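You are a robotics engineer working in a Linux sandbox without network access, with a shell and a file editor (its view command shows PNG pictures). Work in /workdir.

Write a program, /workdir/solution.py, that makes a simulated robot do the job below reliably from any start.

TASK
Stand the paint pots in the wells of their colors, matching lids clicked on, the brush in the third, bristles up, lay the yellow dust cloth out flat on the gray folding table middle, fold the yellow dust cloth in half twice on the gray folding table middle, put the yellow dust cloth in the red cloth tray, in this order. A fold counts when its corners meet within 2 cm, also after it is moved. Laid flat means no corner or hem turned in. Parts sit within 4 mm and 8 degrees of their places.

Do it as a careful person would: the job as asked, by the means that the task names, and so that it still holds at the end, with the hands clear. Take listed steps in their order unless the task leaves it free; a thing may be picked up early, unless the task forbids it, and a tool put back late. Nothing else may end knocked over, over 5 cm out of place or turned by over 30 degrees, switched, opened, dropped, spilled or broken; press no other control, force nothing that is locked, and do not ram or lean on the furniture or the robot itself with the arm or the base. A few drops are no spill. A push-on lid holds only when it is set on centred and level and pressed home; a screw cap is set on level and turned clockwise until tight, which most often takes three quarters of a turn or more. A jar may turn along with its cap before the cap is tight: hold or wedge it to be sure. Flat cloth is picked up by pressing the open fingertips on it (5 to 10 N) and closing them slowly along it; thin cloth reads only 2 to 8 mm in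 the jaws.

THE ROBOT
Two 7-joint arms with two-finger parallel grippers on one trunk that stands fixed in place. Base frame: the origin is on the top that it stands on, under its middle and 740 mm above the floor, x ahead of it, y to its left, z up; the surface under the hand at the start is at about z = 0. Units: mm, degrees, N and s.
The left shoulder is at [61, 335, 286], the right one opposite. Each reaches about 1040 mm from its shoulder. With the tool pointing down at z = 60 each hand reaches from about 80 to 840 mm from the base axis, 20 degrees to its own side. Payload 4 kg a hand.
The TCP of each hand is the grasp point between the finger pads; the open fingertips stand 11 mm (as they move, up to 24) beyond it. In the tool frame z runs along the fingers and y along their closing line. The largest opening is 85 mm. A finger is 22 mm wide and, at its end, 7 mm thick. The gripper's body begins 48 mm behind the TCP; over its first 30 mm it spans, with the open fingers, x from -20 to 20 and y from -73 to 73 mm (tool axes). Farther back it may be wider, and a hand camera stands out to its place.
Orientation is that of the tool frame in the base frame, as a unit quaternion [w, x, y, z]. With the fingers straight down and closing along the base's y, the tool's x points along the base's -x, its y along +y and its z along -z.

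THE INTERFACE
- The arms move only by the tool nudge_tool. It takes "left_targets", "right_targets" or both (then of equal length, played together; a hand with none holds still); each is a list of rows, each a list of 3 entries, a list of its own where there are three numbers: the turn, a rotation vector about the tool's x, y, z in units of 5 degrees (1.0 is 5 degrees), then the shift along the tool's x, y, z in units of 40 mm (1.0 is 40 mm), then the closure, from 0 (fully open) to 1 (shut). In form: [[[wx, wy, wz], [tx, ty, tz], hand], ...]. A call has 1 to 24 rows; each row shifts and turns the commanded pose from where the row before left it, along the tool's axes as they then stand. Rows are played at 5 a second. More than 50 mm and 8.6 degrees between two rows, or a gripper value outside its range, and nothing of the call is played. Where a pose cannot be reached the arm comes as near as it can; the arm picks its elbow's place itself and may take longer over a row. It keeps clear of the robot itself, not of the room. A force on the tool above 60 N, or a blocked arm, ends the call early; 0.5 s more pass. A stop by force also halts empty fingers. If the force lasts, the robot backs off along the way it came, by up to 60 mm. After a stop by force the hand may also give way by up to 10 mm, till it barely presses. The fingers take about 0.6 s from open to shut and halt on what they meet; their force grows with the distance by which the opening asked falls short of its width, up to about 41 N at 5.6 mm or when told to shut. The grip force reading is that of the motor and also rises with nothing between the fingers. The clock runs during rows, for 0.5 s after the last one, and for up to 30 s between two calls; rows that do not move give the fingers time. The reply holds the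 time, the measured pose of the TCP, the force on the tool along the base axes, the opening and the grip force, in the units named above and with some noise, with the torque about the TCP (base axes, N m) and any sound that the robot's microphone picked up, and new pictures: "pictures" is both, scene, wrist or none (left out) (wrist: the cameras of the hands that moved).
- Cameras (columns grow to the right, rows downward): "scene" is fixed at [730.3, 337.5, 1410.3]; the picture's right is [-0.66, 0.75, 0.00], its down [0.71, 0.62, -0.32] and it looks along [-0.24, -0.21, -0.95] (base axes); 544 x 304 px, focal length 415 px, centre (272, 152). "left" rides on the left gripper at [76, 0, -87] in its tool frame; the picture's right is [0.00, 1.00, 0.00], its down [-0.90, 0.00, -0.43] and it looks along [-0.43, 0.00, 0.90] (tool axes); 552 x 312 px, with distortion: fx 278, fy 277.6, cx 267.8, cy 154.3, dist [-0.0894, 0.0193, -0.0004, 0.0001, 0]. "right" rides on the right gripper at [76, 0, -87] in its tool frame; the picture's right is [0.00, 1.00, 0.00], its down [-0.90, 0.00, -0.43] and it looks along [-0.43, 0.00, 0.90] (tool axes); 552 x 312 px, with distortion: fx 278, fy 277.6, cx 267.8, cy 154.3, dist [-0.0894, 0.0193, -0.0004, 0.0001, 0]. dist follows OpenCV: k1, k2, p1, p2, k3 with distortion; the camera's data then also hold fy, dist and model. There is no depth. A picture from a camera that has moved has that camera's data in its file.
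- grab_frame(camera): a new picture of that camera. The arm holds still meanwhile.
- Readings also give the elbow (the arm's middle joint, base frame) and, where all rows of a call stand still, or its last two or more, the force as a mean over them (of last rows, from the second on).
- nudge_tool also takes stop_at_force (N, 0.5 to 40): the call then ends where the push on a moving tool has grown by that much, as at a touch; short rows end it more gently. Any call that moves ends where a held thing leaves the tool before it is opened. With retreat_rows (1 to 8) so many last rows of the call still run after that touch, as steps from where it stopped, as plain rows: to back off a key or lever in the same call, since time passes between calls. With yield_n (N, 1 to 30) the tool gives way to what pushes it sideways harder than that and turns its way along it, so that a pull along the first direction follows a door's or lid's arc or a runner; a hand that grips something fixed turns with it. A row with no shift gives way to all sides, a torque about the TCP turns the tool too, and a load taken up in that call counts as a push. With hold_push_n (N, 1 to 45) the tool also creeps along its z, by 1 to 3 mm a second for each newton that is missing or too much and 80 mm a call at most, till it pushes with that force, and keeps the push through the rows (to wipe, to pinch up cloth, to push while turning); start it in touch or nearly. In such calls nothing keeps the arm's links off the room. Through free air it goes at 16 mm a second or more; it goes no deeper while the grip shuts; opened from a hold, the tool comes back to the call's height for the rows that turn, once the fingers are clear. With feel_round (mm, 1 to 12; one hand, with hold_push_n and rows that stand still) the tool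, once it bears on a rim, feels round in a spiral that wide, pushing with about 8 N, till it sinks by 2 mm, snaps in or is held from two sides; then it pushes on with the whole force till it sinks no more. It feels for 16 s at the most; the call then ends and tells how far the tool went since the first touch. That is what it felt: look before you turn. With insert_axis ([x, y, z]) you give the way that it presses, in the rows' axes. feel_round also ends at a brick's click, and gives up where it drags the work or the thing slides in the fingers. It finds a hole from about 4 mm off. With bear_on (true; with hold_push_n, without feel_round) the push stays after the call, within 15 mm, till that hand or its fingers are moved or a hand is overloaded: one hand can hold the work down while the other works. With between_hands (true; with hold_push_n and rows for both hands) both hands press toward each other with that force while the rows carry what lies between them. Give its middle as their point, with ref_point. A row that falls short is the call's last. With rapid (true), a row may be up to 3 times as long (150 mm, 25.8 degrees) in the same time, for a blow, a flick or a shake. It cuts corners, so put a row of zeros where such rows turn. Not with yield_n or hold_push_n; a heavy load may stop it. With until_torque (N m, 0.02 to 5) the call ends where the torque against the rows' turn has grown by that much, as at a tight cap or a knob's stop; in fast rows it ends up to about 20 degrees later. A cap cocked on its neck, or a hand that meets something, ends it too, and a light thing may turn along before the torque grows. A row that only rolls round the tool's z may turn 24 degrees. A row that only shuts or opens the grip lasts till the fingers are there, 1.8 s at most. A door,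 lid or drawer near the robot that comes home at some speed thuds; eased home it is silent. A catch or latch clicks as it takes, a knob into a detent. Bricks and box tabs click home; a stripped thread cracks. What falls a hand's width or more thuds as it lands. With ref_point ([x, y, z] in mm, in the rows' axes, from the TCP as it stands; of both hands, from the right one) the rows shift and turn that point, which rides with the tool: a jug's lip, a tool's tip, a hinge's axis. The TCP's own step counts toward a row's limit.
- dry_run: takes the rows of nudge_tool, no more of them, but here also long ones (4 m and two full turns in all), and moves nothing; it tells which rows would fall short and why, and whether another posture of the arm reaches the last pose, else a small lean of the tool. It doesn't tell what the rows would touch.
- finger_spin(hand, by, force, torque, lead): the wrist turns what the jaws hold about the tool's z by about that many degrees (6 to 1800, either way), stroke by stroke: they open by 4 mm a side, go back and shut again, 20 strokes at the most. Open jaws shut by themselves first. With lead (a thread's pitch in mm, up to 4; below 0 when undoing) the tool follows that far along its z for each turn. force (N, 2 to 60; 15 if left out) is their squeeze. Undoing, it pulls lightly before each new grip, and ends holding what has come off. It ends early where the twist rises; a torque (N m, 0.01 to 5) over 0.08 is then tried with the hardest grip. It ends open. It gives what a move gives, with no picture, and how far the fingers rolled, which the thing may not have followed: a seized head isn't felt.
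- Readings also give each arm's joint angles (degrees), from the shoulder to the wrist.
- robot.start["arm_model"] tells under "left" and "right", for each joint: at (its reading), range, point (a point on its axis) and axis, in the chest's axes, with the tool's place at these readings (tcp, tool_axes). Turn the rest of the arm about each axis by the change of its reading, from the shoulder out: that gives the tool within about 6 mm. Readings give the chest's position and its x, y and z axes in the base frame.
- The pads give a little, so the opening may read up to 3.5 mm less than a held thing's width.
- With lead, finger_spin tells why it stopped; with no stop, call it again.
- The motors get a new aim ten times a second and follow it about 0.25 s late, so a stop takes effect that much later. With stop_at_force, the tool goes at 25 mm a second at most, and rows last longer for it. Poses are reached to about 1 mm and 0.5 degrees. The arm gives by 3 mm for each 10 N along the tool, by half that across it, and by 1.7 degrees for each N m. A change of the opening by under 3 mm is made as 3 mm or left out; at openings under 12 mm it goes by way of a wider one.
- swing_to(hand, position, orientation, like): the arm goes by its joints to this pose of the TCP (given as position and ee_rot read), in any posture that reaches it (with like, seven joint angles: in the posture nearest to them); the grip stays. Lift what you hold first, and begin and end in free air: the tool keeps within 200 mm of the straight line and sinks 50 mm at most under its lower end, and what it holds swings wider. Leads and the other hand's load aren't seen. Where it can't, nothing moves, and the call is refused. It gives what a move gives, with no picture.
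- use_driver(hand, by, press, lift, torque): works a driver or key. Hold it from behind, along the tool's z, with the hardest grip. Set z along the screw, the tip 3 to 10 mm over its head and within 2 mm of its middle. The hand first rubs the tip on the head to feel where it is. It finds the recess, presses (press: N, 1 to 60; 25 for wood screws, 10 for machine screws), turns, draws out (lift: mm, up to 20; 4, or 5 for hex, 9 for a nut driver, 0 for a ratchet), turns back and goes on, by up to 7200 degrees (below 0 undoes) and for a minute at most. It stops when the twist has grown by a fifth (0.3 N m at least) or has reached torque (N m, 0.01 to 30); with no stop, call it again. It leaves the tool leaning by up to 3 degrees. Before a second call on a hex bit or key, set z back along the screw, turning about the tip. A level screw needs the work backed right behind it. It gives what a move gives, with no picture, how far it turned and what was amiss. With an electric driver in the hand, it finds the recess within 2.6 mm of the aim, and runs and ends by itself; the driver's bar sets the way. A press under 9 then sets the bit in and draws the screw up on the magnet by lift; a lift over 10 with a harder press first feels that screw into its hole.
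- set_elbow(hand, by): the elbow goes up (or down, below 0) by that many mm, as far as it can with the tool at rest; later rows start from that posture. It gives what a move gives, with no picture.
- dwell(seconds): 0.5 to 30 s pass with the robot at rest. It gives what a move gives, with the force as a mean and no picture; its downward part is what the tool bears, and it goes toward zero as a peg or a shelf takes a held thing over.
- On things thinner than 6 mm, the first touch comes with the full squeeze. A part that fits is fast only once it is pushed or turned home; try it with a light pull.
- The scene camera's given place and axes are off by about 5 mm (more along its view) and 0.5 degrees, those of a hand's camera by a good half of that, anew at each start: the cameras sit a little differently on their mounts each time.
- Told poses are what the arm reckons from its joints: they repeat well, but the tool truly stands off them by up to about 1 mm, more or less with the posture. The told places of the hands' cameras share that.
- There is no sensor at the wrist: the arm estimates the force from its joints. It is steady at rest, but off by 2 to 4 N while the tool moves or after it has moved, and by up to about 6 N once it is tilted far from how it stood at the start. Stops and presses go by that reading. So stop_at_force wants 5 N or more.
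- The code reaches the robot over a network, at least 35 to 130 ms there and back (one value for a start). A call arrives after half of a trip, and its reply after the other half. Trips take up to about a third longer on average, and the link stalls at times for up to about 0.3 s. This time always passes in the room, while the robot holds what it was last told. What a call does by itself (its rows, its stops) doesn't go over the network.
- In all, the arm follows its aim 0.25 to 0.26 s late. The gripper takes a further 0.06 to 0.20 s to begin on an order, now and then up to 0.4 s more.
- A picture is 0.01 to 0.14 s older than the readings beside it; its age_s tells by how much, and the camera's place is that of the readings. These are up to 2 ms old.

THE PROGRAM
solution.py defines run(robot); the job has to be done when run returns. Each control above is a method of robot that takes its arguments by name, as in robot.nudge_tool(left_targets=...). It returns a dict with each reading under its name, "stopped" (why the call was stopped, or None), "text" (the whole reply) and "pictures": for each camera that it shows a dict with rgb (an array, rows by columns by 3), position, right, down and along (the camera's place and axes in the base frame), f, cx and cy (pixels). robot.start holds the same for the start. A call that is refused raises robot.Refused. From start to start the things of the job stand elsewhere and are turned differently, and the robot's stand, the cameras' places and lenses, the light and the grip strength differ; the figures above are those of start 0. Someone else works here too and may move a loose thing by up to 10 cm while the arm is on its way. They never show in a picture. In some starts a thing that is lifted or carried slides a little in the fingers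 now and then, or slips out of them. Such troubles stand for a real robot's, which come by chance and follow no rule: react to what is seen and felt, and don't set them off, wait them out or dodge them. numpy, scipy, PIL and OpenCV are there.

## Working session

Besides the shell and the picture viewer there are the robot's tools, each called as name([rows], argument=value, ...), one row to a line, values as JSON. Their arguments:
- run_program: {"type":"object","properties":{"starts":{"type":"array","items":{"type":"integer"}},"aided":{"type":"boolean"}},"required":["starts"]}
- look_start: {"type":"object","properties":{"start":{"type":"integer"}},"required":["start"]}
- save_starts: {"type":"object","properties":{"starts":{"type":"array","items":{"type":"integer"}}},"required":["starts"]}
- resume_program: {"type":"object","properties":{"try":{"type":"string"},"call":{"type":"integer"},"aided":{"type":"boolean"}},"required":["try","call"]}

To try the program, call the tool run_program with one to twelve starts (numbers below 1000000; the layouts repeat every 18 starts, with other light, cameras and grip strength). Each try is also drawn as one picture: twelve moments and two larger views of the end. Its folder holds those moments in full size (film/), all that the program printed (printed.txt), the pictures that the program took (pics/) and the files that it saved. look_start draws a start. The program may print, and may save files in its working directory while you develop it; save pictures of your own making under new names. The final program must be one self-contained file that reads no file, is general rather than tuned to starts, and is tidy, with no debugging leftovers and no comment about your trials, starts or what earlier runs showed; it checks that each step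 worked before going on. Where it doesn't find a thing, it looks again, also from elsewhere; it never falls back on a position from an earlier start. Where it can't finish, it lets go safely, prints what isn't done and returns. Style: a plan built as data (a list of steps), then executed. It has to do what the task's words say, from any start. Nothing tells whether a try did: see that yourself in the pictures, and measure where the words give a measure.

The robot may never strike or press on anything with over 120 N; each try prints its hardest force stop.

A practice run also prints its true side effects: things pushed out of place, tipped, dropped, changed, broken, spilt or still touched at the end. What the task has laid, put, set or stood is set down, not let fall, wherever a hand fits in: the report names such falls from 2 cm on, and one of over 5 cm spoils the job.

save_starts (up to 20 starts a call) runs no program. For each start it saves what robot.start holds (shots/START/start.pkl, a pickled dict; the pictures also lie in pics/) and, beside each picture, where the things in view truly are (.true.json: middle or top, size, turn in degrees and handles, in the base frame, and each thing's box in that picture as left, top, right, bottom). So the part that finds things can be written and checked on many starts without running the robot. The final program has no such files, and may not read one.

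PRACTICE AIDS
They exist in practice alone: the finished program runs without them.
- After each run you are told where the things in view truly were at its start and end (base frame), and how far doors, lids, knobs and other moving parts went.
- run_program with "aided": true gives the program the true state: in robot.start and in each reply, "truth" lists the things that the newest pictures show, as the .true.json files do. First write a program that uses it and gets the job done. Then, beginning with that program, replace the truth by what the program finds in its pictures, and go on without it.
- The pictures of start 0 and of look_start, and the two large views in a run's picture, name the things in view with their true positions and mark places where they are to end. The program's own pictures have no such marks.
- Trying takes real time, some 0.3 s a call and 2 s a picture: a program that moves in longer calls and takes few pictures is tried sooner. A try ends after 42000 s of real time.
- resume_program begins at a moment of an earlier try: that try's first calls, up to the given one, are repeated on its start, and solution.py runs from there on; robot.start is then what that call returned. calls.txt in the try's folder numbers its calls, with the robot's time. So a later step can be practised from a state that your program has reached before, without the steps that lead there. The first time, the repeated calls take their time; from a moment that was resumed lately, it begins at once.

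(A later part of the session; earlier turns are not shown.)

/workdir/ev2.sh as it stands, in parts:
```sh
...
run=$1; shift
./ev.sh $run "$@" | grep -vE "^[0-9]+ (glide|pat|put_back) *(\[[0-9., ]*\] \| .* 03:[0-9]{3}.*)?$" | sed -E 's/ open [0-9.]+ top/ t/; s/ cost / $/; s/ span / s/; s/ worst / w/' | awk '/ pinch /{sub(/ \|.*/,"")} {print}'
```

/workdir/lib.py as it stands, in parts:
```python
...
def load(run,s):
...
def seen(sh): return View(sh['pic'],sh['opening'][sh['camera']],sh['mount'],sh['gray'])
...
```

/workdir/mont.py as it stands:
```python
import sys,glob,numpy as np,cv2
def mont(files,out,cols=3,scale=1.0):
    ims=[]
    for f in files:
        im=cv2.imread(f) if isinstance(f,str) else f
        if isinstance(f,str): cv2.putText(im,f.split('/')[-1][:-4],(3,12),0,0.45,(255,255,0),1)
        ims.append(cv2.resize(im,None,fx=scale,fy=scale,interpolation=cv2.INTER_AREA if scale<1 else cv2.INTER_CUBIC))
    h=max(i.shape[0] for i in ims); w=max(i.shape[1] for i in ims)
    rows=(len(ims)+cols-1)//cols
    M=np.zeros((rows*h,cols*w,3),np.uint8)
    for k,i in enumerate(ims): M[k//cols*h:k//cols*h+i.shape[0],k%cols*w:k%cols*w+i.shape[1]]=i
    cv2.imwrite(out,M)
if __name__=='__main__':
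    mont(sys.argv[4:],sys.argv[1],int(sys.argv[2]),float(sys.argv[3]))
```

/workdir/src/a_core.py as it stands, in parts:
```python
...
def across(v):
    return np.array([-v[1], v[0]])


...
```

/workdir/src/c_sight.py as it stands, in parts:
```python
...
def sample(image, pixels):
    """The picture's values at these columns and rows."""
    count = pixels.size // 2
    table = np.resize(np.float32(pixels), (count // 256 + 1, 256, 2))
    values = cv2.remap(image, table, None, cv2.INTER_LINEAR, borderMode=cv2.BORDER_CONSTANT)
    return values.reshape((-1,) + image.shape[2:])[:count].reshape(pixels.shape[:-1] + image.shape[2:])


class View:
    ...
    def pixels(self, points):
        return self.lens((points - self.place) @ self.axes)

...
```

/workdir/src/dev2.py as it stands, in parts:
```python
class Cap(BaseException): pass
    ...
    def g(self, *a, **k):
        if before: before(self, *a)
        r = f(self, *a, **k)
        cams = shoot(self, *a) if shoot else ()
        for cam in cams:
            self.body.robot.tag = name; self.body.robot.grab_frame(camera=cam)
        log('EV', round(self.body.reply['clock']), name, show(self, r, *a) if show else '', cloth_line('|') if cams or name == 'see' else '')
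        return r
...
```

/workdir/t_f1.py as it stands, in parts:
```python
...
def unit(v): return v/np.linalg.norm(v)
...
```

```bash
cd /workdir; for r in 019 020 022 023 024 025 026; do grep "^EV.*see.*SPREAD" runs/${r}_start*/log.txt | sed -E 's/runs\///; s/\/log.txt:EV//; s/open [0-9.]+ //' | cut -c1-170; done
```

```text
020_start39 405 see share 1.02 sides 24 worst 8 | n53 top 26 z [1,2,1,7] SPREAD 30 T[0, 1] OB,IT,OT-IB [[7,-4],[-20,9],[-10,2]]
020_start39 414 see share 0.26 sides 166 worst 10 | n55 top 26 z [1,2,1,7] SPREAD 30 T[0, 1] OB,IT,OT-IB [[7,-4],[-20,9],[-10,2]]
020_start39 468 see share 0.28 sides 178 worst 7 | n59 top 36 z [1,1,1,3] SPREAD 52 T[0, 1] OB,IT,OT-IB [[12,6],[-18,-37],[-5,-35]]
022_start46 354 see [170,141,168,142] worst 3 | n53 top 17 z [1,2,3,4] SPREAD 16 T[0, 1] OB,IT,OT-IB [[13,2],[-3,2],[2,-1]]
022_start46 387 see [171,147,167,141] worst 4 | n55 top 19 z [1,3,4,5] SPREAD 16 T[0, 1] OB,IT,OT-IB [[13,2],[-3,2],[7,-3]]
022_start46 411 see [166,140,173,148] worst 4 | n57 top 19 z [1,3,4,5] SPREAD 15 T[0, 1]
022_start46 425 see [167,140,173,148] worst 6 | n58 top 19 z [-1,-1,0,2] SPREAD 15 T[0, 1]
022_start46 462 see [167,146,168,137] worst 4 | n65 top 16 z [5,7,9,11] SPREAD 12 T[0, 1]
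022_start46 484 see [166,145,169,137] worst 4 | n66 top 16 z [5,7,8,10] SPREAD 13 T[0, 1]
022_start50 511 see [166,143,171,156] worst 13 | n61 top 34 z [1,1,3,6] SPREAD 30 T[0, 1] OB,IT,OT-IB [[23,-10],[-3,6],[17,1]]
022_start50 537 see [168,143,169,161] worst 12 | n62 top 33 z [1,1,2,8] SPREAD 31 T[0, 1] OB,IT,OT-IB [[24,-10],[-2,7],[24,-6]]
022_start50 560 see [131,129,172,153] worst 16 | n64 top 36 z [1,1,2,8] SPREAD 30 T[0, 1]
022_start50 576 see [138,137,173,154] worst 13 | n65 top 28 z [1,0,2,5] SPREAD 31 T[0, 1]
022_start50 592 see [142,136,172,157] worst 13 | n66 top 27 z [1,1,1,5] SPREAD 31 T[0, 1]
022_start64 354 see [170,141,168,141] worst 3 | n54 top 15 z [1,3,4,5] SPREAD 12 T[0, 1] OB,IT,OT-IB [[7,4],[-3,0],[2,-4]]
022_start64 386 see [171,143,167,141] worst 4 | n56 top 19 z [1,3,4,5] SPREAD 12 T[0, 1] OB,IT,OT-IB [[8,4],[-2,0],[7,-4]]
022_start64 409 see [168,141,172,145] worst 4 | n58 top 19 z [1,2,4,5] SPREAD 12 T[0, 1]
022_start64 423 see [168,142,173,145] worst 6 | n59 top 19 z [-2,-2,0,2] SPREAD 12 T[0, 1]
022_start64 462 see [165,142,167,139] worst 5 | n66 top 17 z [5,7,8,10] SPREAD 11 T[0, 1]
022_start64 480 see [165,143,167,139] worst 5 | n67 top 17 z [5,7,8,10] SPREAD 12 T[0, 1]
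023_start46 251 see [171,143,167,143] worst 3 | n27 top 20 z [1,1,2,4] SPREAD 31 T[0, 1] OB,IT,OT-IB [[28,-7],[-2,-1],[5,-5]]
023_start46 278 see [168,140,173,142] worst 4 | n29 top 18 z [1,0,1,3] SPREAD 30 T[0, 1]
023_start46 293 see [167,141,174,141] worst 4 | n30 top 18 z [1,-3,-1,2] SPREAD 30 T[0, 1]
023_start46 332 see [165,151,160,142] worst 5 | n38 top 27 z [5,5,7,8] SPREAD 35 T[0, 1]
024_start20 290 see [184,146,170,143] worst 8 | n25 top 23 z [1,1,2,3] SPREAD 34 T[0, 1] OB,IT,OT-IB [[30,-11],[-2,1],[1,-4]]
024_start20 300 see [179,144,169,142] worst 9 | n27 top 23 z [1,1,2,3] SPREAD 34 T[0, 1] OB,IT,OT-IB [[30,-11],[-2,1],[1,-4]]
024_start28 251 see [169,138,171,149] worst 6 | n23 top 24 z [1,2,2,8] SPREAD 16 T[0, 1] OB,IT,OT-IB [[8,-4],[-7,0],[4,0]]
024_start30 247 see [171,144,170,143] worst 3 | n23 top 17 z [1,3,4,5] SPREAD 15 T[0, 1] OB,IT,OT-IB [[11,2],[-3,-3],[1,-7]]
024_start30 274 see [170,137,173,146] worst 4 | n26 top 17 z [1,3,4,5] SPREAD 15 T[0, 1]
024_start30 290 see [169,139,172,147] worst 4 | n27 top 17 z [0,1,3,3] SPREAD 15 T[0, 1]
024_start35 253 see [168,129,173,142] worst 4 | n23 top 29 z [1,1,2,4] SPREAD 19 T[0, 1] OB,IT,OT-IB [[15,-4],[-3,1],[-2,3]]
024_start35 281 see [166,126,133,140] worst 28 | n25 top 41 z [4,12,11,14] SPREAD 21 T[0, 1]
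024_start46 233 see [169,143,166,142] worst 2 | n23 top 15 z [1,2,4,5] SPREAD 15 T[0, 1] OB,IT,OT-IB [[11,4],[-2,-1],[3,-3]]
025_start69 526 see [185,147,167,145] worst 22 | n63 top 29 z [1,1,8,7] SPREAD 35 T[2, 3] OB,IT,OT-IB [[9,-5],[-2,0],[25,-23]]
025_start69 535 see [186,146,165,144] worst 23 | n65 top 29 z [1,1,8,7] SPREAD 35 T[2, 3] OB,IT,OT-IB [[9,-5],[-2,0],[25,-23]]
025_start69 587 see [186,151,166,143] worst 22 | n67 top 29 z [1,1,8,5] SPREAD 31 T[2, 3] OB,IT,OT-IB [[10,-5],[-2,0],[20,-21]]
026_start55 526 see [167,123,174,151] w3 c15 | n58 top 28 z [1,3,1,4] SPREAD 27 T[0, 1] OB,IT,OT-IB [[26,-8],[15,-16],[16,-16]]
026_start55 552 see [166,123,178,166] w2 c18 | n59 top 28 z [1,4,2,3] SPREAD 36 T[0, 1] OB,IT,OT-IB [[26,-8],[16,-16],[29,-21]]
026_start55 561 see [164,122,179,167] w2 c19 | n61 top 28 z [1,4,2,3] SPREAD 36 T[0, 1] OB,IT,OT-IB [[26,-8],[16,-16],[29,-21]]
026_start56 791 see [176,152,166,144] w2 c12 | n70 top 24 z [1,3,1,3] SPREAD 36 T[0, 1] OB,IT,OT-IB [[26,-24],[12,-23],[17,-30]]
026_start73 482 see [169,153,174,136] w3 c11 | n54 top 42 z [1,1,1,5] SPREAD 38 T[2, 3] OB,IT,OT-IB [[35,-16],[12,-11],[13,-18]]
026_start73 517 see [171,155,170,134] w3 c13 | n55 top 25 z [1,1,3,5] SPREAD 38 T[2, 3] OB,IT,OT-IB [[35,-16],[15,-11],[16,-18]]
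026_start73 526 see [171,155,169,134] w3 c14 | n57 top 25 z [1,1,3,5] SPREAD 38 T[2, 3] OB,IT,OT-IB [[35,-16],[15,-11],[16,-18]]
026_start75 519 see [171,145,165,152] w2 c8 | n63 top 28 z [1,2,5,6] SPREAD 23 T[2, 3] OB,IT,OT-IB [[7,-5],[-15,-10],[-4,-6]]
026_start75 555 see [171,142,169,153] w2 c13 | n65 top 20 z [1,2,5,7] SPREAD 20 T[2, 3] OB,IT,OT-IB [[8,-5],[-11,-9],[6,-5]]
026_start75 565 see [173,141,164,153] w2 c12 | n67 top 20 z [1,2,5,7] SPREAD 20 T[2, 3] OB,IT,OT-IB [[8,-5],[-11,-9],[6,-5]]
026_start76 589 see [169,148,167,135] w2 c9 | n61 top 29 z [1,3,4,4] SPREAD 25 T[0, 1] OB,IT,OT-IB [[6,-4],[-12,13],[-3,-7]]
026_start76 623 see [171,152,162,134] w2 c14 | n63 top 20 z [1,3,4,4] SPREAD 29 T[0, 1] OB,IT,OT-IB [[4,-5],[-9,12],[12,-8]]
026_start76 635 see [170,152,162,133] w1 c13 | n65 top 20 z [1,3,4,4] SPREAD 29 T[0, 1] OB,IT,OT-IB [[4,-5],[-9,12],[12,-8]]
026_start80 557 see [168,143,167,142] w2 c5 | n63 top 18 z [1,2,4,6] SPREAD 16 T[2, 3] OB,IT,OT-IB [[11,-2],[-5,-1],[-3,-1]]
026_start80 585 see [170,144,166,141] w1 c4 | n65 top 23 z [1,2,4,7] SPREAD 17 T[2, 3] OB,IT,OT-IB [[11,-3],[-5,-1],[3,-1]]
026_start80 613 see [166,141,171,148] w1 c4 | n67 top 22 z [1,2,4,6] SPREAD 16 T[2, 3]
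026_start80 628 see [164,142,171,148] w1 c4 | n68 top 22 z [-1,-2,1,5] SPREAD 16 T[2, 3]
026_start80 663 see [167,144,167,138] w1 c5 | n75 top 17 z [5,6,8,10] SPREAD 13 T[2, 3]
026_start88 533 see [170,141,170,143] w3 c6 | n64 top 22 z [8,1,1,8] SPREAD 35 T[0, 1] OB,IT,OT-IB [[26,-23],[21,-9],[9,-27]]
026_start88 558 see [174,147,172,153] w6 c19 | n65 top 27 z [3,4,1,3] SPREAD 46 T[0, 1] OB,IT,OT-IB [[27,-24],[24,-6],[29,-36]]
026_start88 567 see [166,143,177,155] w10 c23 | n67 top 27 z [3,4,1,3] SPREAD 46 T[0, 1] OB,IT,OT-IB [[27,-24],[24,-6],[29,-36]]
```

```bash
cd /workdir; cat t_zoom.py; cat t_shots.py; grep -n "^EV.*see" runs/026_start73/log.txt runs/026_start75/log.txt runs/026_start74/log.txt runs/026_start55/log.txt| grep "open 0.5" | cut -c1-170; sed -n 1,110p src/c_sight.py
```

```text
"""t_zoom.py RUN cols start:n,.. -> the middle of raw shots, enlarged"""
import sys
from lib import *
run,cols=sys.argv[1],int(sys.argv[2]); ims=[]
for a in sys.argv[3:]:
    if '=' in a: run=a.split('=')[1]; continue
    s,ns=a.split(':'); S=load(run,s)
    for n in ns.split(','):
        sh=S[int(n)]; rgb=sh['pic']['rgb'][105:215,178:358,::-1].astype('f4'); rgb=np.clip(255*(rgb/np.percentile(rgb,99))**.8,0,255).astype('u1')
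        im=cv2.resize(rgb,None,fx=2.3,fy=2.3,interpolation=cv2.INTER_CUBIC)
        cv2.putText(im,f"{run} {s}:{sh['n']} {sh['camera'][0]} {sh['opening'].get(sh['camera'],'')}",(3,12),0,.45,(0,0,255),1); ims.append(im)
mont(ims,'v/a.png',cols)
"""t_shots.py RUN cols scale start:n,n ... -> raw shots with the true corners"""
import sys
from lib import *
run,cols,k=sys.argv[1],int(sys.argv[2]),float(sys.argv[3]); ims=[]
for a in sys.argv[4:]:
    s,ns=a.split(':'); S=load(run,s)
    for n in ns.split(','):
        for sh in ([S[int(n)]] if n.isdigit() else [x for x in S if x['tag'].startswith(n.replace('_',' '))]):
            im=cv2.resize(np.ascontiguousarray(sh['pic']['rgb'][...,::-1]),None,fx=k,fy=k,interpolation=cv2.INTER_CUBIC if k>1 else cv2.INTER_AREA); c=sh['truth'].get('yellow dust cloth')
            if c and sh['camera']!='scene':
                v=View(sh['pic'],85,sh['mount'] if sh['camera']=='left' else np.zeros(6),np.ones(3))
                for i,p in enumerate(v.pixels(np.array(c['own_corners']))):
                    if np.isfinite(p).all() and abs(p).max()<2000: dots(im,p,(255,0,0),k,2); cv2.putText(im,str(i),tuple((p*k+4).astype(int).tolist()),0,.4,(255,0,0))
            cv2.putText(im,f"{s}:{sh['n']} {sh['camera'][0]} {sh['tag'][:22]} {sh['opening'].get(sh['camera'],'')}",(3,12),0,.45,(0,0,255),1); ims.append(im)
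mont(ims,'v/a.png',cols)
runs/026_start73/log.txt:464:EV 393 see [274,166,280,168] w1 c3 | n48 open 0.52 top 14 z [1,1,3,2] 03:4 12:9
runs/026_start73/log.txt:518:EV 433 see [275,166,280,169] w1 c3 | n49 open 0.52 top 8 z [1,1,3,3] 03:5 12:9
runs/026_start73/log.txt:813:EV 706 see [347,489,68,270] w73 c73 | n68 open 0.57 top 50 z [1,1,30,2] 03:217 12:300 01:270 23:166 02:375 13:184
runs/026_start75/log.txt:519:EV 423 see [280,169,278,169] w1 c6 | n57 open 0.53 top 19 z [1,1,3,3] 03:5 12:8
runs/026_start75/log.txt:574:EV 469 see [279,167,277,165] w1 c3 | n58 open 0.52 top 9 z [1,1,3,3] 03:5 12:7
runs/026_start75/log.txt:727:EV 608 see [312,178,356,138] w27 c38 | n70 open 0.55 top 41 z [1,1,3,1] 03:223 12:257 01:133 23:105 02:126 13:356
runs/026_start75/log.txt:812:EV 676 see [234,167,283,194] w15 c15 | n75 open 0.51 top 51 z [1,1,1,1] 03:143 12:296 01:130 23:157 02:242 13:256
runs/026_start74/log.txt:405:EV 368 see [284,170,279,164] w3 c4 | n45 open 0.53 top 13 z [1,1,3,3] 03:8 12:10
runs/026_start74/log.txt:460:EV 416 see [284,167,276,165] w2 c4 | n46 open 0.53 top 8 z [1,1,3,3] 03:7 12:10
runs/026_start74/log.txt:474:EV 425 see [283,167,276,164] w2 c4 | n48 open 0.53 top 8 z [1,1,3,3] 03:7 12:10
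runs/026_start74/log.txt:522:EV 489 see [297,142,341,198] w24 c28 | n51 open 0.57 top 38 z [1,1,1,1] 23:16
runs/026_start55/log.txt:528:EV 435 see [278,168,275,165] w2 c3 | n53 open 0.52 top 11 z [2,3,1,1] 03:2 12:6
runs/026_start55/log.txt:580:EV 474 see [279,167,276,166] w1 c3 | n54 open 0.52 top 6 z [2,3,1,1] 03:2 12:6


# ---------------------------------------------------------------- pictures
# A colour is three logarithms, taken against the table's own gray: brightness, red over green, blue over green.

PALETTE = {name: (np.array(mean), np.array(spread)) for name, (mean, spread) in {
    "table": ((-0.05, 0.0, 0.0), (0.4, 0.04, 0.04)),
    "white": ((0.2, 0.02, -0.02), (0.4, 0.06, 0.06)),
    "green": ((-0.35, -0.26, -0.22), (0.5, 0.09, 0.1)),
    "cream": ((0.25, 0.08, -0.15), (0.4, 0.05, 0.06)),
    "wood": ((-0.68, 0.31, -0.21), (0.35, 0.1, 0.09)),
    "handle": ((-0.15, 0.26, -0.48), (0.4, 0.09, 0.15)),
    "bristles": ((-0.85, 0.18, -0.18), (0.4, 0.07, 0.08)),
    "red": ((-0.6, 0.98, -0.25), (0.6, 0.28, 0.2)),
    "yellow": ((-0.4, 0.24, -1.3), (1.0, 0.12, 0.38))}.items()}


def likeness(colours, name):
    mean, spread = PALETTE[name]
    return np.exp(-0.25 * ((((colours - mean) / spread) ** 2).sum(-1)) ** 1.5 / 2)


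def sample(image, pixels):
    """The picture's values at these columns and rows."""
    count = pixels.size // 2
    table = np.resize(np.float32(pixels), (count // 256 + 1, 256, 2))
    values = cv2.remap(image, table, None, cv2.INTER_LINEAR, borderMode=cv2.BORDER_CONSTANT)
    return values.reshape((-1,) + image.shape[2:])[:count].reshape(pixels.shape[:-1] + image.shape[2:])


class View:
    """A picture of a hand's camera. The mount is how the camera is truly turned (degrees) and shifted."""

    def __init__(self, picture, opening, mount, gray):
        self.told_place = np.array(picture["position"], float)
        self.told_axes = Rotation.from_matrix(np.array([picture[axis] for axis in ("right", "down", "along")]).T).as_matrix()
        self.focal = np.array([picture["f"], picture.get("fy", picture["f"])])
        self.centre = np.array([picture["cx"], picture["cy"]])
        self.dist = np.array(picture.get("dist", np.zeros(5)), float)
        self.rgb = cv2.GaussianBlur(picture["rgb"].astype(np.float32), (0, 0), 0.7)
        self.mount(mount)
        self.balance(gray)
        self.clear = self.past_fingers(opening)

    def mount(self, mount):
        self.axes = self.told_axes @ Rotation.from_rotvec(mount[:3], degrees=True).as_matrix()
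        self.place = self.told_place + self.told_axes @ mount[3:]

    def balance(self, gray):
        self.light = self.rgb / np.float32(gray)
        logs = np.log(self.light + 0.02)
        self.colours = np.dstack([logs[..., 1], logs[..., 0] - logs[..., 1], logs[..., 2] - logs[..., 1]])

    def past_fingers(self, opening):
        """1 where neither the picture's border nor the camera's own hand is in the way."""
        clear = np.zeros(self.rgb.shape[:2], np.uint8)
        clear[2:-2, 2:-2] = 1
        tip, half = tip_reach(opening), opening / 2
        c, s = heading(CAMERA_TILT)
        boxes = (((14, half - 2.5, half + 11, tip + 3), (14, half - 2.5, half + 11, tip - 40)),
                 ((15, half + 4, half + 17, tip - 9), (17, half + 2, half + 22, tip - 42)),
                 ((19, half + 1, half + 23, tip - 42), (23, 0, half / 2 + 50, -70)))
        for side, box in itertools.product((-1, 1), boxes):
            points = np.array([(sign * x, side * y, z) for x, *ys, z in box for y in ys for sign in (-1, 1)])
            local = (points - CAMERA_PLACE) @ np.array([[0, 1, 0], [-c, 0, -s], [-s, 0, c]]).T
            cv2.fillConvexPoly(clear, cv2.convexHull(self.lens(local, 3.0).round().astype(np.int32)), 0)
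        return clear.astype(np.float32)

    def lens(self, local, widest=1.7):
        k1, k2, p1, p2, k3 = self.dist
        flat = local[..., :2] / np.maximum(local[..., 2:], 1.0)
        x, y = flat[..., 0], flat[..., 1]
        r2 = np.minimum(x * x + y * y, widest)
        gain = 1 + r2 * (k1 + r2 * (k2 + r2 * k3))
        bent = np.stack([x * gain + 2 * p1 * x * y + p2 * (r2 + 2 * x * x),
                         y * gain + 2 * p2 * x * y + p1 * (r2 + 2 * y * y)], -1)
        return np.clip(bent * self.focal + self.centre, -3000, 3000)

    def pixels(self, points):
        return self.lens((points - self.place) @ self.axes)

    def at(self, points):
        """The colours at these places, and whether they are in sight."""
        pixels = self.pixels(points)
        return sample(self.colours, pixels), sample(self.clear, pixels) > 0.99

    def plan(self, z, centre, reach, step):
        """The picture laid onto a level plane: the grid's places, their colours, and whether they are in sight."""
        line = np.arange(-reach, reach + step / 2, step)
        grid = np.stack(np.meshgrid(centre[0] + line, centre[1] + line, [z], indexing="ij"), -1)[:, :, 0]
        return grid[..., :2], *self.at(grid)

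    def edges(self, points, inward, names, reach):
        """Looks for edges across an outline. Gives each point's pixel, the way across, and the edge strengths along it.

        An edge counts as far as the colour that is named lies on its inward side."""
        pixels = self.pixels(points)
        normals = self.pixels(points + inward[:, 0]) - pixels
        tangents = self.pixels(points + inward[:, 1]) - pixels
        tangents /= np.maximum(np.linalg.norm(tangents, axis=1, keepdims=True), 1e-9)
        square = tangents[:, ::-1] * [-1, 1]
        normals = square * np.sign((square * normals).sum(1, keepdims=True))
        line = pixels[:, None] + normals[:, None] * np.arange(-reach - 1, reach + 3.1, 0.5)[:, None]
        light = sum(sample(self.light, line + tangents[:, None] * aside) for aside in (-1.5, 0, 1.5)) / 3
        step = light[:, 4:-4] - light[:, :-8]
        shade = step.mean(-1, keepdims=True)
        strength = np.sqrt(shade[..., 0] ** 2 + 4 * ((step - shade) ** 2).sum(-1))
        inside, clear = sample(self.colours, line[:, 7:-1]), sample(self.clear, line)
        for name in set(names) - {None}:
            named = np.array([other == name for other in names])
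```

```bash
cd /workdir; python3 - <<'E'
from lib import *
ims=[]
for s,n in ((73,48),(73,49),(74,45),(74,46),(55,53),(75,57)):
    sh=load('026',s)[n]; v=seen(sh); v.rgb=sh['pic']['rgb'].astype('f4')
    C=np.array(sh['truth']['yellow dust cloth']['own_corners']); c=np.array(sh['truth']['yellow dust cloth']['centre'][:2])
    u=unit((C[1]+C[2]-C[0]-C[3])[:2]); w=across(u); w*=np.sign((C[:,:2].mean(0)-c)@w); m=C[:,:2].mean(0)-w*83
    a,b=np.meshgrid(np.arange(-155,155,.6),np.arange(-100,100,.6)); P=np.dstack([m+a[...,None]*u+b[...,None]*w,0*a+2])
    im=sample(v.rgb,v.pixels(P)); g=im[...,:2].mean(-1); med=np.median(g[100:230,150:350]); im=np.clip(128+(g/med-1)*600,0,255).astype('u1'); im=cv2.cvtColor(im,cv2.COLOR_GRAY2BGR)
    for k,p in enumerate(C):
        q=(int(((p[:2]-m)@u+155)/.6),int(((p[:2]-m)@w+100)/.6)); cv2.circle(im,q,1,(0,0,255) if p[2]>2 else (255,0,0),-1)
    ims.append(im)
mont(ims,'v/a.png',2)
E
```

```text
(no output)
```

View /workdir/v/a.png

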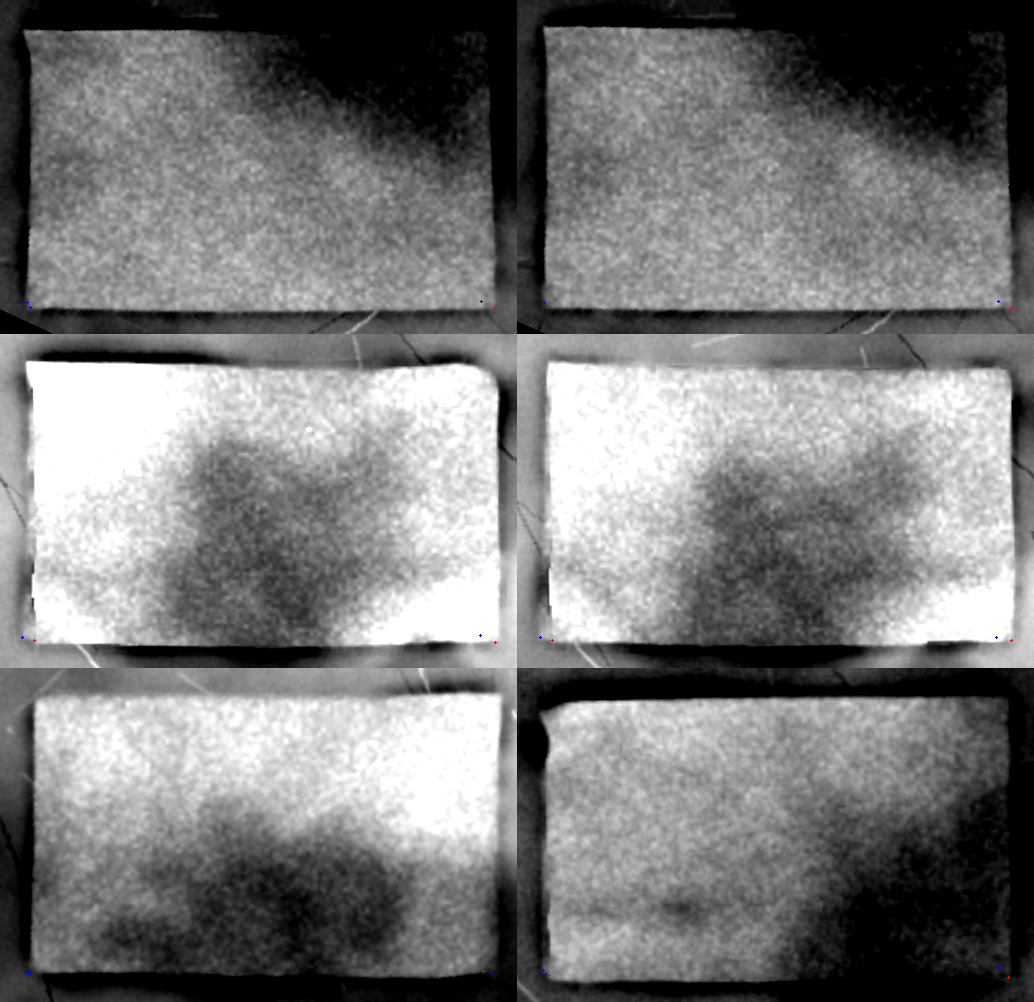

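```bash
cd /workdir; python3 - <<'E'
from lib import *
ims=[]
for s,n in ((73,48),(74,45),(68,47),(55,53),(75,57),(80,57)):
    sh=load('026',s)[n]; v=seen(sh); v.rgb=sh['pic']['rgb'].astype('f4')
    C=np.array(sh['truth']['yellow dust cloth']['own_corners']); c=np.array(sh['truth']['yellow dust cloth']['centre'][:2])
    u=unit((C[1]+C[2]-C[0]-C[3])[:2]); w=across(u); w*=np.sign((C[:,:2].mean(0)-c)@w)
    for pair in ((0,3),(1,2)):
        m=C[list(pair),:2].mean(0)-w*15
        a,b=np.meshgrid(np.arange(-32,32,.25),np.arange(-32,32,.25)); P=np.dstack([m+a[...,None]*u+b[...,None]*w,0*a+2])
        im=sample(v.rgb,v.pixels(P))[...,::-1]; im=np.clip(255*(im/np.percentile(im,98))**.8,0,255).astype('u1').copy()
        for k in pair:
            p=C[k]; q=(int(((p[:2]-m)@u+32)/.25),int(((p[:2]-m)@w+32)/.25)); cv2.circle(im,q,2,(0,0,255) if p[2]>=C[list(pair),2].max() else (255,0,0),-1)
        cv2.putText(im,f'{s}',(3,12),0,.45,(255,255,255),1); ims.append(im)
mont(ims,'v/a.png',4)
E
```

```text
(no output)
```

View /workdir/v/a.png

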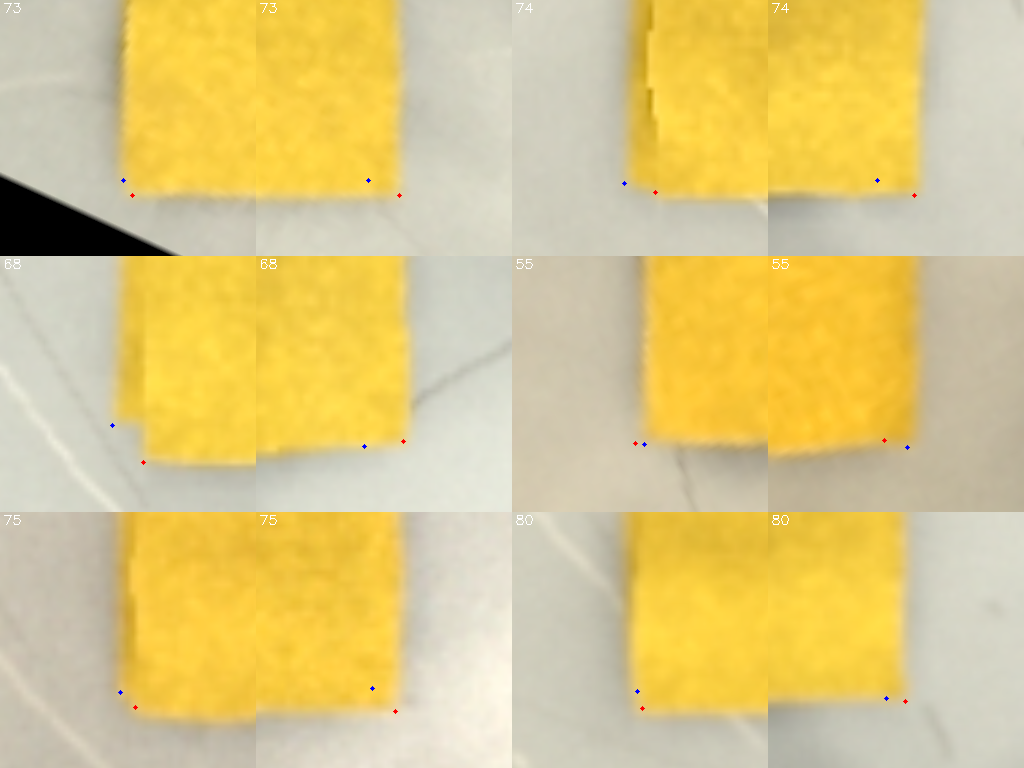

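```bash
cd /workdir; grep -h "^EV stow" runs/023_start46/log.txt runs/022_start46/log.txt runs/022_start64/log.txt runs/024_start*/log.txt runs/022_start50/log.txt | cut -c1-120; python3 - <<'E'
from lib import *
ims=[]
for run,s in (('023',46),('022',46),('026',80)):
    S=[x for x in load(run,s) if x['tag'].startswith('in stow')]
    for sh in S[:3]:
        rgb=sh['pic']['rgb'][60:312,150:400,::-1]; im=cv2.resize(np.ascontiguousarray(rgb),None,fx=1.4,fy=1.4,interpolation=cv2.INTER_CUBIC); cv2.putText(im,f'{run} {s} {sh["n"]}',(3,12),0,.45,(0,0,255),1); ims.append(im)
mont(ims,'v/a.png',3)
E
```

```text
EV stow [70.3]  | n31 open 0.27 top 18 z [1,-3,-1,2] SPREAD 30 T[0, 1]
EV stow [3.6]  | n32 open 0.27 top 18 z [6,11,14,14] SPREAD 29 T[0, 1]
EV stow [3.1]  | n33 open 0.14 top 255 z [253,18,251,255] 03:8 23:4 02:7
EV stow [3.1]  | n34 open 0.26 top 38 z [5,34,38,36] SPREAD 44 T[0, 1]
EV stow [32.4]  | n35 open 0.26 top 38 z [5,31,38,36] SPREAD 44 T[0, 1]
EV stow [32.4]  | n36 open 0.27 top 27 z [5,5,7,8] SPREAD 35 T[0, 1]
EV stow [70.1]  | n59 open 0.28 top 19 z [-1,-1,0,2] SPREAD 15 T[0, 1]
EV stow [3.6]  | n60 open 0.27 top 19 z [8,12,13,13] SPREAD 15 T[0, 1]
EV stow [3.6]  | n61 open 0.11 top 255 z [245,254,255,252] SPREAD 16 T[0, 1]
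EV stow [3.6]  | n62 open 0.26 top 32 z [23,31,32,29] SPREAD 14 T[0, 1]
EV stow [31.9]  | n63 open 0.27 top 36 z [25,35,36,33] SPREAD 17 T[0, 1]
EV stow [31.9]  | n64 open 0.27 top 16 z [5,7,9,11] SPREAD 12 T[0, 1]
EV stow [70.5]  | n60 open 0.28 top 19 z [-2,-2,0,2] SPREAD 12 T[0, 1]
EV stow [3.6]  | n61 open 0.27 top 20 z [9,12,14,14] SPREAD 13 T[0, 1]
EV stow [3.6]  | n62 open 0.11 top 259 z [250,257,259,257] SPREAD 11 T[0, 1]
EV stow [3.6]  | n63 open 0.25 top 33 z [25,31,33,31] SPREAD 11 T[0, 1]
EV stow [31.6]  | n64 open 0.26 top 38 z [25,34,38,36] SPREAD 14 T[0, 1]
EV stow [31.6]  | n65 open 0.27 top 17 z [5,7,8,10] SPREAD 11 T[0, 1]
EV stow [71.5]  | no truth
EV stow [4.1]  | no truth
EV stow [3.6]  | no truth
```

View /workdir/v/a.png

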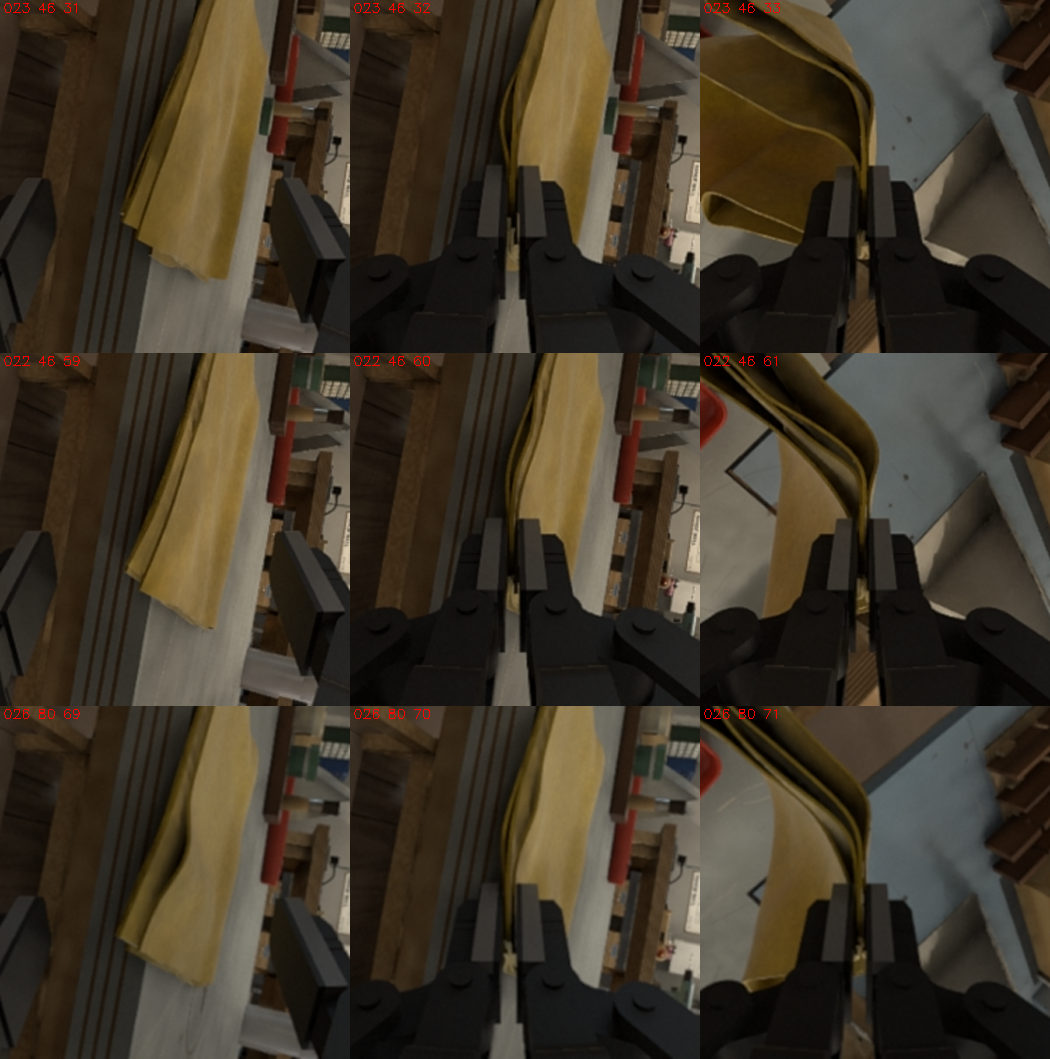

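```bash
cd /workdir; cat fake.py t_fake.py; cat /tmp/ed.py /tmp/hook.py /tmp/t_dev.py; for s in 55 56; do echo == $s; grep "^EV\|^PRINT" runs/026_start$s/log.txt | grep -v "EV taut\|glide \[" | cut -c1-150 | head -18; done
```

```text
"""A kinematic stand-in for the robot, to check plans offline."""
import pickle,numpy as np
from scipy.spatial.transform import Rotation
class Fake:
    class Refused(Exception): pass
    def __init__(s,n,M,truth=None):
        import glob,json
        s.start=pickle.load(open(f'/workdir/shots/{n%18}/start.pkl','rb')); s.M=M
        T={}
        for f in glob.glob(f'/workdir/shots/{n%18}/**/*.true.json',recursive=True):
            d=json.load(open(f)); d=d if isinstance(d,list) else d.get('things',d)
            for t in d: T[t['name']]=t
        s.T=T; s.start['truth']=list(T.values()); s.r=dict(s.start); s.r['text']=''; s.r['stopped']=None; s.r['clock']=0.
        s.h={k:M['Hand'](k,s.start) for k in('left','right')}
        s.st={k:[h.pose[:3].copy(),M['axes_of'](h.pose),h.joints.copy(),85.] for k,h in s.h.items()}
    def out(s):
        for k,(p,R,q,w) in s.st.items():
            t,A,_,_=s.h[k].model.forward(q[None]); x,y,z,ww=Rotation.from_matrix(A[0]).as_quat()
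            s.r.update({k+'_position':t[0],k+'_ee_rot':[ww,x,y,z],k+'_joint angles':np.degrees(q),k+'_gripper_width':max(w,3.)})
        return dict(s.r)
    def nudge_tool(s,left_targets=None,right_targets=None,**o):
        for k,rows in(('left',left_targets),('right',right_targets)):
            if rows is None: continue
            assert 1<=len(rows)<=24
            p,R,q,w=s.st[k]
            for a,t,c in rows:
                assert np.linalg.norm(a)*5<=8.6 and np.linalg.norm(t)*40<=50,(a,t)
                p=p+R@np.array(t)*40; R=R@Rotation.from_rotvec(np.array(a)*5,degrees=True).as_matrix(); w=85*(1-c)
                q=s.h[k].model.follow(q[None],s.M['pose_of'](p,R,0,w)[None],12)[0][0]
            s.st[k]=[p,R,q,w]
        s.r['clock']+=len(left_targets or right_targets)*.2+.6
        return s.out()
    def _up(s,k):
        p,R,q,w=s.st[k]; s.h[k].read(s.out()); s.st[k][2]=s.h[k].model.upright(s.h[k].pose[None])[0]
    def set_elbow(s,hand,by): s._up(hand); s.r['clock']+=2; return s.out()
    def swing_to(s,hand,position,orientation,like):
        w,x,y,z=orientation; s.st[hand][:3]=np.array(position),Rotation.from_quat([x,y,z,w]).as_matrix(),np.radians(like); s.r['clock']+=6; return s.out()
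    def grab_frame(s,camera): return dict(pictures=s.start['pictures'],truth=list(s.T.values()),text='')
import sys,os,time,pickle
os.environ['OMP_NUM_THREADS']='1'
import lib,numpy as np,cv2
from fake import Fake
src=open('solution.py').read()
HV={}
for L,items in pickle.load(open('heaps.pk','rb')).items():
    v=lib.View.__new__(lib.View); v.__dict__=items[0][1]; HV[L]=v
for n in map(int,sys.argv[1:]):
    M={}; exec(src,M); globals().update({k:v for k,v in M.items() if k in 'Body Scene ClothWork ClothHandler rectangle spun Trouble table_top Sheet Corner bearing unit tip_of apart'.split()})
    r=Fake(n,M); b=Body(r); sc=Scene(b); T=r.T; hc=np.array(T['pot holder']['centre'][:2]); sc.middle=hc-(400,34); b.table=table_top(sc.middle[1]+450)
    sc.holder.xy=hc; sc.tray.xy=np.array(T['red cloth tray']['centre'][:2]); sc.tray.yaw=T['red cloth tray']['yaw']; sc.tray.find=lambda *a:True
    for p in sc.parts.values(): p.xy=sc.holder.well(p.colour); p.foot=47 if 'lid' in p.name else 5
    st=dict(poly=None,lays=0,t=time.time()); hv=HV.get(n%18); C=np.array(T['yellow dust cloth']['own_corners'])[:,:2]; LAYS=int(os.environ.get('LAYS',1))
    if hv is None: st['poly']=C
    class V:
        def plan(s,z,centre,reach,step):
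            if st['poly'] is None: return hv.plan(z,centre,reach,step)
            line=np.arange(-reach,reach+.5); g=np.stack(np.meshgrid(centre[0]+line,centre[1]+line,indexing='ij'),-1); m=np.zeros(g.shape[:2],'u1')
            cv2.fillPoly(m,[np.round(st['poly']-g[0,0])[:,::-1].astype('i4')],1)
            return g,(m[...,None]*np.array([0,.24,-1.3])).astype('f4'),np.ones(m.shape,bool)
    sc.shoot=V
    W=ClothWork(sc); H=W.handler; glide,drag,pinch,tf=H.glide,H.drag,H.pinch,W.tray_flight; out=[]
    def _glide(p):
        glide(p); Q=p.shape; h=p.hold
        if h.body is None: st['poly']=rectangle(Q.mean(0),p.course,h.length+4,h.width)
        elif len(h.grips)==2:
            w=272 if h.width<300 else 332; P=rectangle(Q.mean(0),p.course,604-w,w); st['lays']+=1
            if st['lays']<LAYS or h.span<235: P=np.vstack([P[0]+(P[3]-P[0])*.1,P[0]+(P[1]-P[0])*.15,P[1:]])
            st['poly']=P
        else: st['poly']=np.array([(Q[0]+Q[1])/2,Q[0]*.4+Q[3]*.6,(Q[2]+Q[3])/2,Q[1]*.6+Q[2]*.4])
    def _pinch(p,force):
        hold=p.hold; k='fold' if hold.body is None else f'{len(hold.grips)}c s{hold.span:.0f}'
        at=''.join(f' {np.argmin(d)}@{d.min():.0f}' for g in hold.grips for d in [np.linalg.norm(C-g.xy,axis=1)]) if st['poly'] is None else ''
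        out.append(f"{k}{at}: {p.cost:.0f} at {p.shape.mean(0).round().astype(int)} c{p.course:.0f} o{H.outside(p.shape):.2f} {time.time()-st['t']:.0f}s"); st['t']=time.time()
        pinch(p,force); return np.array([5.,5.])
    W.wings=lambda fl: np.full((2,2,2),100.)
    def _drag(c,g): drag(c,g); st['poly']=g
    def _tf():
        k,o=tf(); st['poly']=rectangle(sc.tray.xy,sc.tray.yaw,168,139); out.append(f'tray:{b.rate({b.left:k[None]})[0]:.0f}'); return k,o
    H.glide,H.pinch,H.drag,W.tray_flight=_glide,_pinch,_drag,_tf
    sw=r.swing_to
    def _sw(**k):
        f=sys._getframe(2); names=[]; g=f.f_locals.get('goals'); hs=f.f_locals['self'].hands
        while f and len(names)<5: names.append(f.f_code.co_name); f=f.f_back
        out.append('SWING'+(f"\n {k['hand']} {names[2:]} from {[(h.aim[:6].round().astype(int).tolist(),np.degrees(h.joints).round().astype(int).tolist()) for h in hs]} to {[(h.side,p[:6].round().astype(int).tolist()) for h,p in g.items()]}\n" if os.environ.get('V') else '')); return sw(**k)
    r.swing_to=_sw; pat=H.pat
    def _pat(*a,**k):
        t=r.r['clock']; pat(*a,**k)
        if t==r.r['clock']: out.append('NOPAT')
        elif len(a[0]) not in (10,6,1): out.append('split')
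    H.pat=_pat
    try:
        for f in (W.lay_flat,W.fold_once,W.press_crease,W.fold_again,W.stow): f()
    except M['Trouble'] as t: out.append(f'TROUBLE {t}')
    print(n,'' if hv else '(true)',sc.middle.astype(int),round(r.r['clock']),'s |',' | '.join(out),flush=True)
def sub(p,old,new):
    s=open(p).read(); assert s.count(old)==1,(p,s.count(old),old[:70]); open(p,'w').write(s.replace(old,new))
def cut(p,a,b,new):
    s=open(p).read(); assert s.count(a)==1,(p,s.count(a),a); i=s.index(a); j=s.index(b,i) if b else len(s); open(p,'w').write(s[:i]+new+s[j:])
def log(*a): pass
import sys,os
sys.path.insert(0,'/workdir')
src=open('/workdir/t_fake.py').read().replace("src=open('solution.py').read()","src=open('solution.py').read()").replace("b=Body(r);","os.chdir('/tmp/fk'); b=Body(M['spied'](r));").replace("sc.shoot=V","sc.shoot=lambda:(b.robot.grab_frame('left'),V())[1]")
os.makedirs('/tmp/fk',exist_ok=True)
exec(src)
== 55
EV 183 see [222,191,170,163] w59 c59 | n34 open 0.32 top 73 z [1,11,3,1] 03:154 12:197 01:133 23:225 02:202 13:274
EV 199 pinch [3. 3.] rl o40 2@32 3@34 span 243 cost 16 at [250 160] c-45 | n36 open 0.3 top 70 z [1,10,8,9] 03:132 12:176 01:133 23:191 02:177 13:250
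EV 244 see [333,277,332,269] w3 c4 | n39 open 1.0 top 7 z [1,1,1,1] 03:333 12:332 01:270 23:279
EV 269 smooth_corners  
EV 281 see [333,277,332,270] w3 c4 | n41 open 1.0 top 5 z [1,1,1,1] 03:334 12:332 01:272 23:278
EV 306 pinch [2.2 3. ] rl o40 2@32 3@33 span 243 cost 13 at [270 130] c-30 | n43 open 0.88 top 41 z [1,1,9,6] 03:287 12:287 01:274 23:279
EV 342 see [332,277,332,271] w2 c4 | n46 open 1.0 top 7 z [1,1,1,1] 03:336 12:331 01:274 23:279
EV 385 smooth_corners  
EV 398 see [332,275,333,273] w2 c3 | n48 open 1.0 top 5 z [1,1,1,1] 03:337 12:332 01:276 23:276
EV 413 pinch F1 [2.2 2.2] rl o54  span 244 cost 5 at [222  70] c-15 
EV 413 wings [[[144,145],[143,145]],[[143,144],[144,146]]] | n50 open 0.89 top 41 z [1,1,1,1] 03:291 12:290 01:274 23:277 
EV 435 see [278,168,275,165] w2 c3 | n53 open 0.52 top 11 z [2,3,1,1] 03:2 12:6
EV 470 press_side  
EV 474 see [279,167,276,166] w1 c3 | n54 open 0.52 top 6 z [2,3,1,1] 03:2 12:6
EV 501 pinch F2 [3.7 5.9] rl o85  span 134 cost 2 at [242 130] c-105 
EV 501 wings [[[97,99],[108,109]],[[99,101],[99,100]]] | n56 open 0.38 top 54 z [2,3,1,1] 03:4 12:13 
EV 526 see [167,123,174,151] w3 c15 | n58 open 0.27 top 28 z [1,3,1,4] SPREAD 27 T[0, 1] OB,IT,OT-IB [[26,-8],[15,-16],[16,-16]]
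EV 548 press_side  
== 56
EV 166 see [299,156,252,217] w84 c128 | n35 open 0.36 top 57 z [1,1,1,15] 03:168 12:156 01:138 23:226 02:183 13:284
EV 193 pinch [2.8 2.8] rl o40 2@34 3@28 span 243 cost 13 at [230 102] c-45 | n37 open 0.35 top 55 z [1,1,9,10] 03:146 12:141 01:138 23:191 02:155 13:2
EV 249 see [332,279,334,268] w1 c4 | n40 open 1.0 top 7 z [1,1,1,1] 03:334 12:330 01:270 23:279
EV 294 smooth_corners  
EV 307 see [333,278,334,269] w2 c4 | n42 open 1.0 top 5 z [1,1,1,1] 03:335 12:331 01:272 23:279
EV 347 pinch [2.3 2.3] rl o40 2@35 3@34 span 243 cost 27 at [230 102] c-45 | n44 open 0.87 top 41 z [1,1,9,9] 03:291 12:284 01:272 23:279
EV 389 see [332,279,332,270] w3 c4 | n47 open 1.0 top 6 z [1,1,1,1] 03:334 12:331 01:272 23:279
EV 450 smooth_corners  
EV 462 see [332,278,333,271] w3 c4 | n49 open 1.0 top 7 z [1,1,1,1] 03:334 12:330 01:273 23:279
EV 492 pinch [2.8 3.2] rl o40 2@35 3@35 span 225 cost 12 at [210 102] c-60 | n51 open 0.91 top 41 z [1,1,22,11] 03:317 12:291 01:274 23:241
EV 526 see [332,265,316,276] w16 c16 | n53 open 0.96 top 16 z [1,1,1,1] 03:316 12:332 01:274 23:247
EV 562 pinch [2.8 2.8] lr o40 0@34 1@34 span 243 cost 22 at [230  42] c75 | n55 open 0.88 top 40 z [9,8,1,5] 03:288 12:287 01:274 23:268
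EV 604 see [327,269,332,277] w4 c6 | n58 open 1.0 top 9 z [1,1,1,5] 03:331 12:333 01:278 23:266
EV 644 smooth_corners  
EV 650 see [328,271,332,277] w4 c6 | n60 open 1.0 top 8 z [1,1,1,5] 03:332 12:335 01:277 23:269
EV 671 pinch F1 [2.3 2.8] rl o54  span 244 cost 12 at [230 132] c-30 
EV 671 wings [[[144,144],[142,142]],[[144,147],[145,146]]] | n62 open 0.87 top 41 z [1,1,1,5] 03:289 12:286 01:278 23:269 
EV 692 see [279,169,276,170] w1 c5 | n64 open 0.52 top 17 z [2,1,1,1] 03:7 12:17
```

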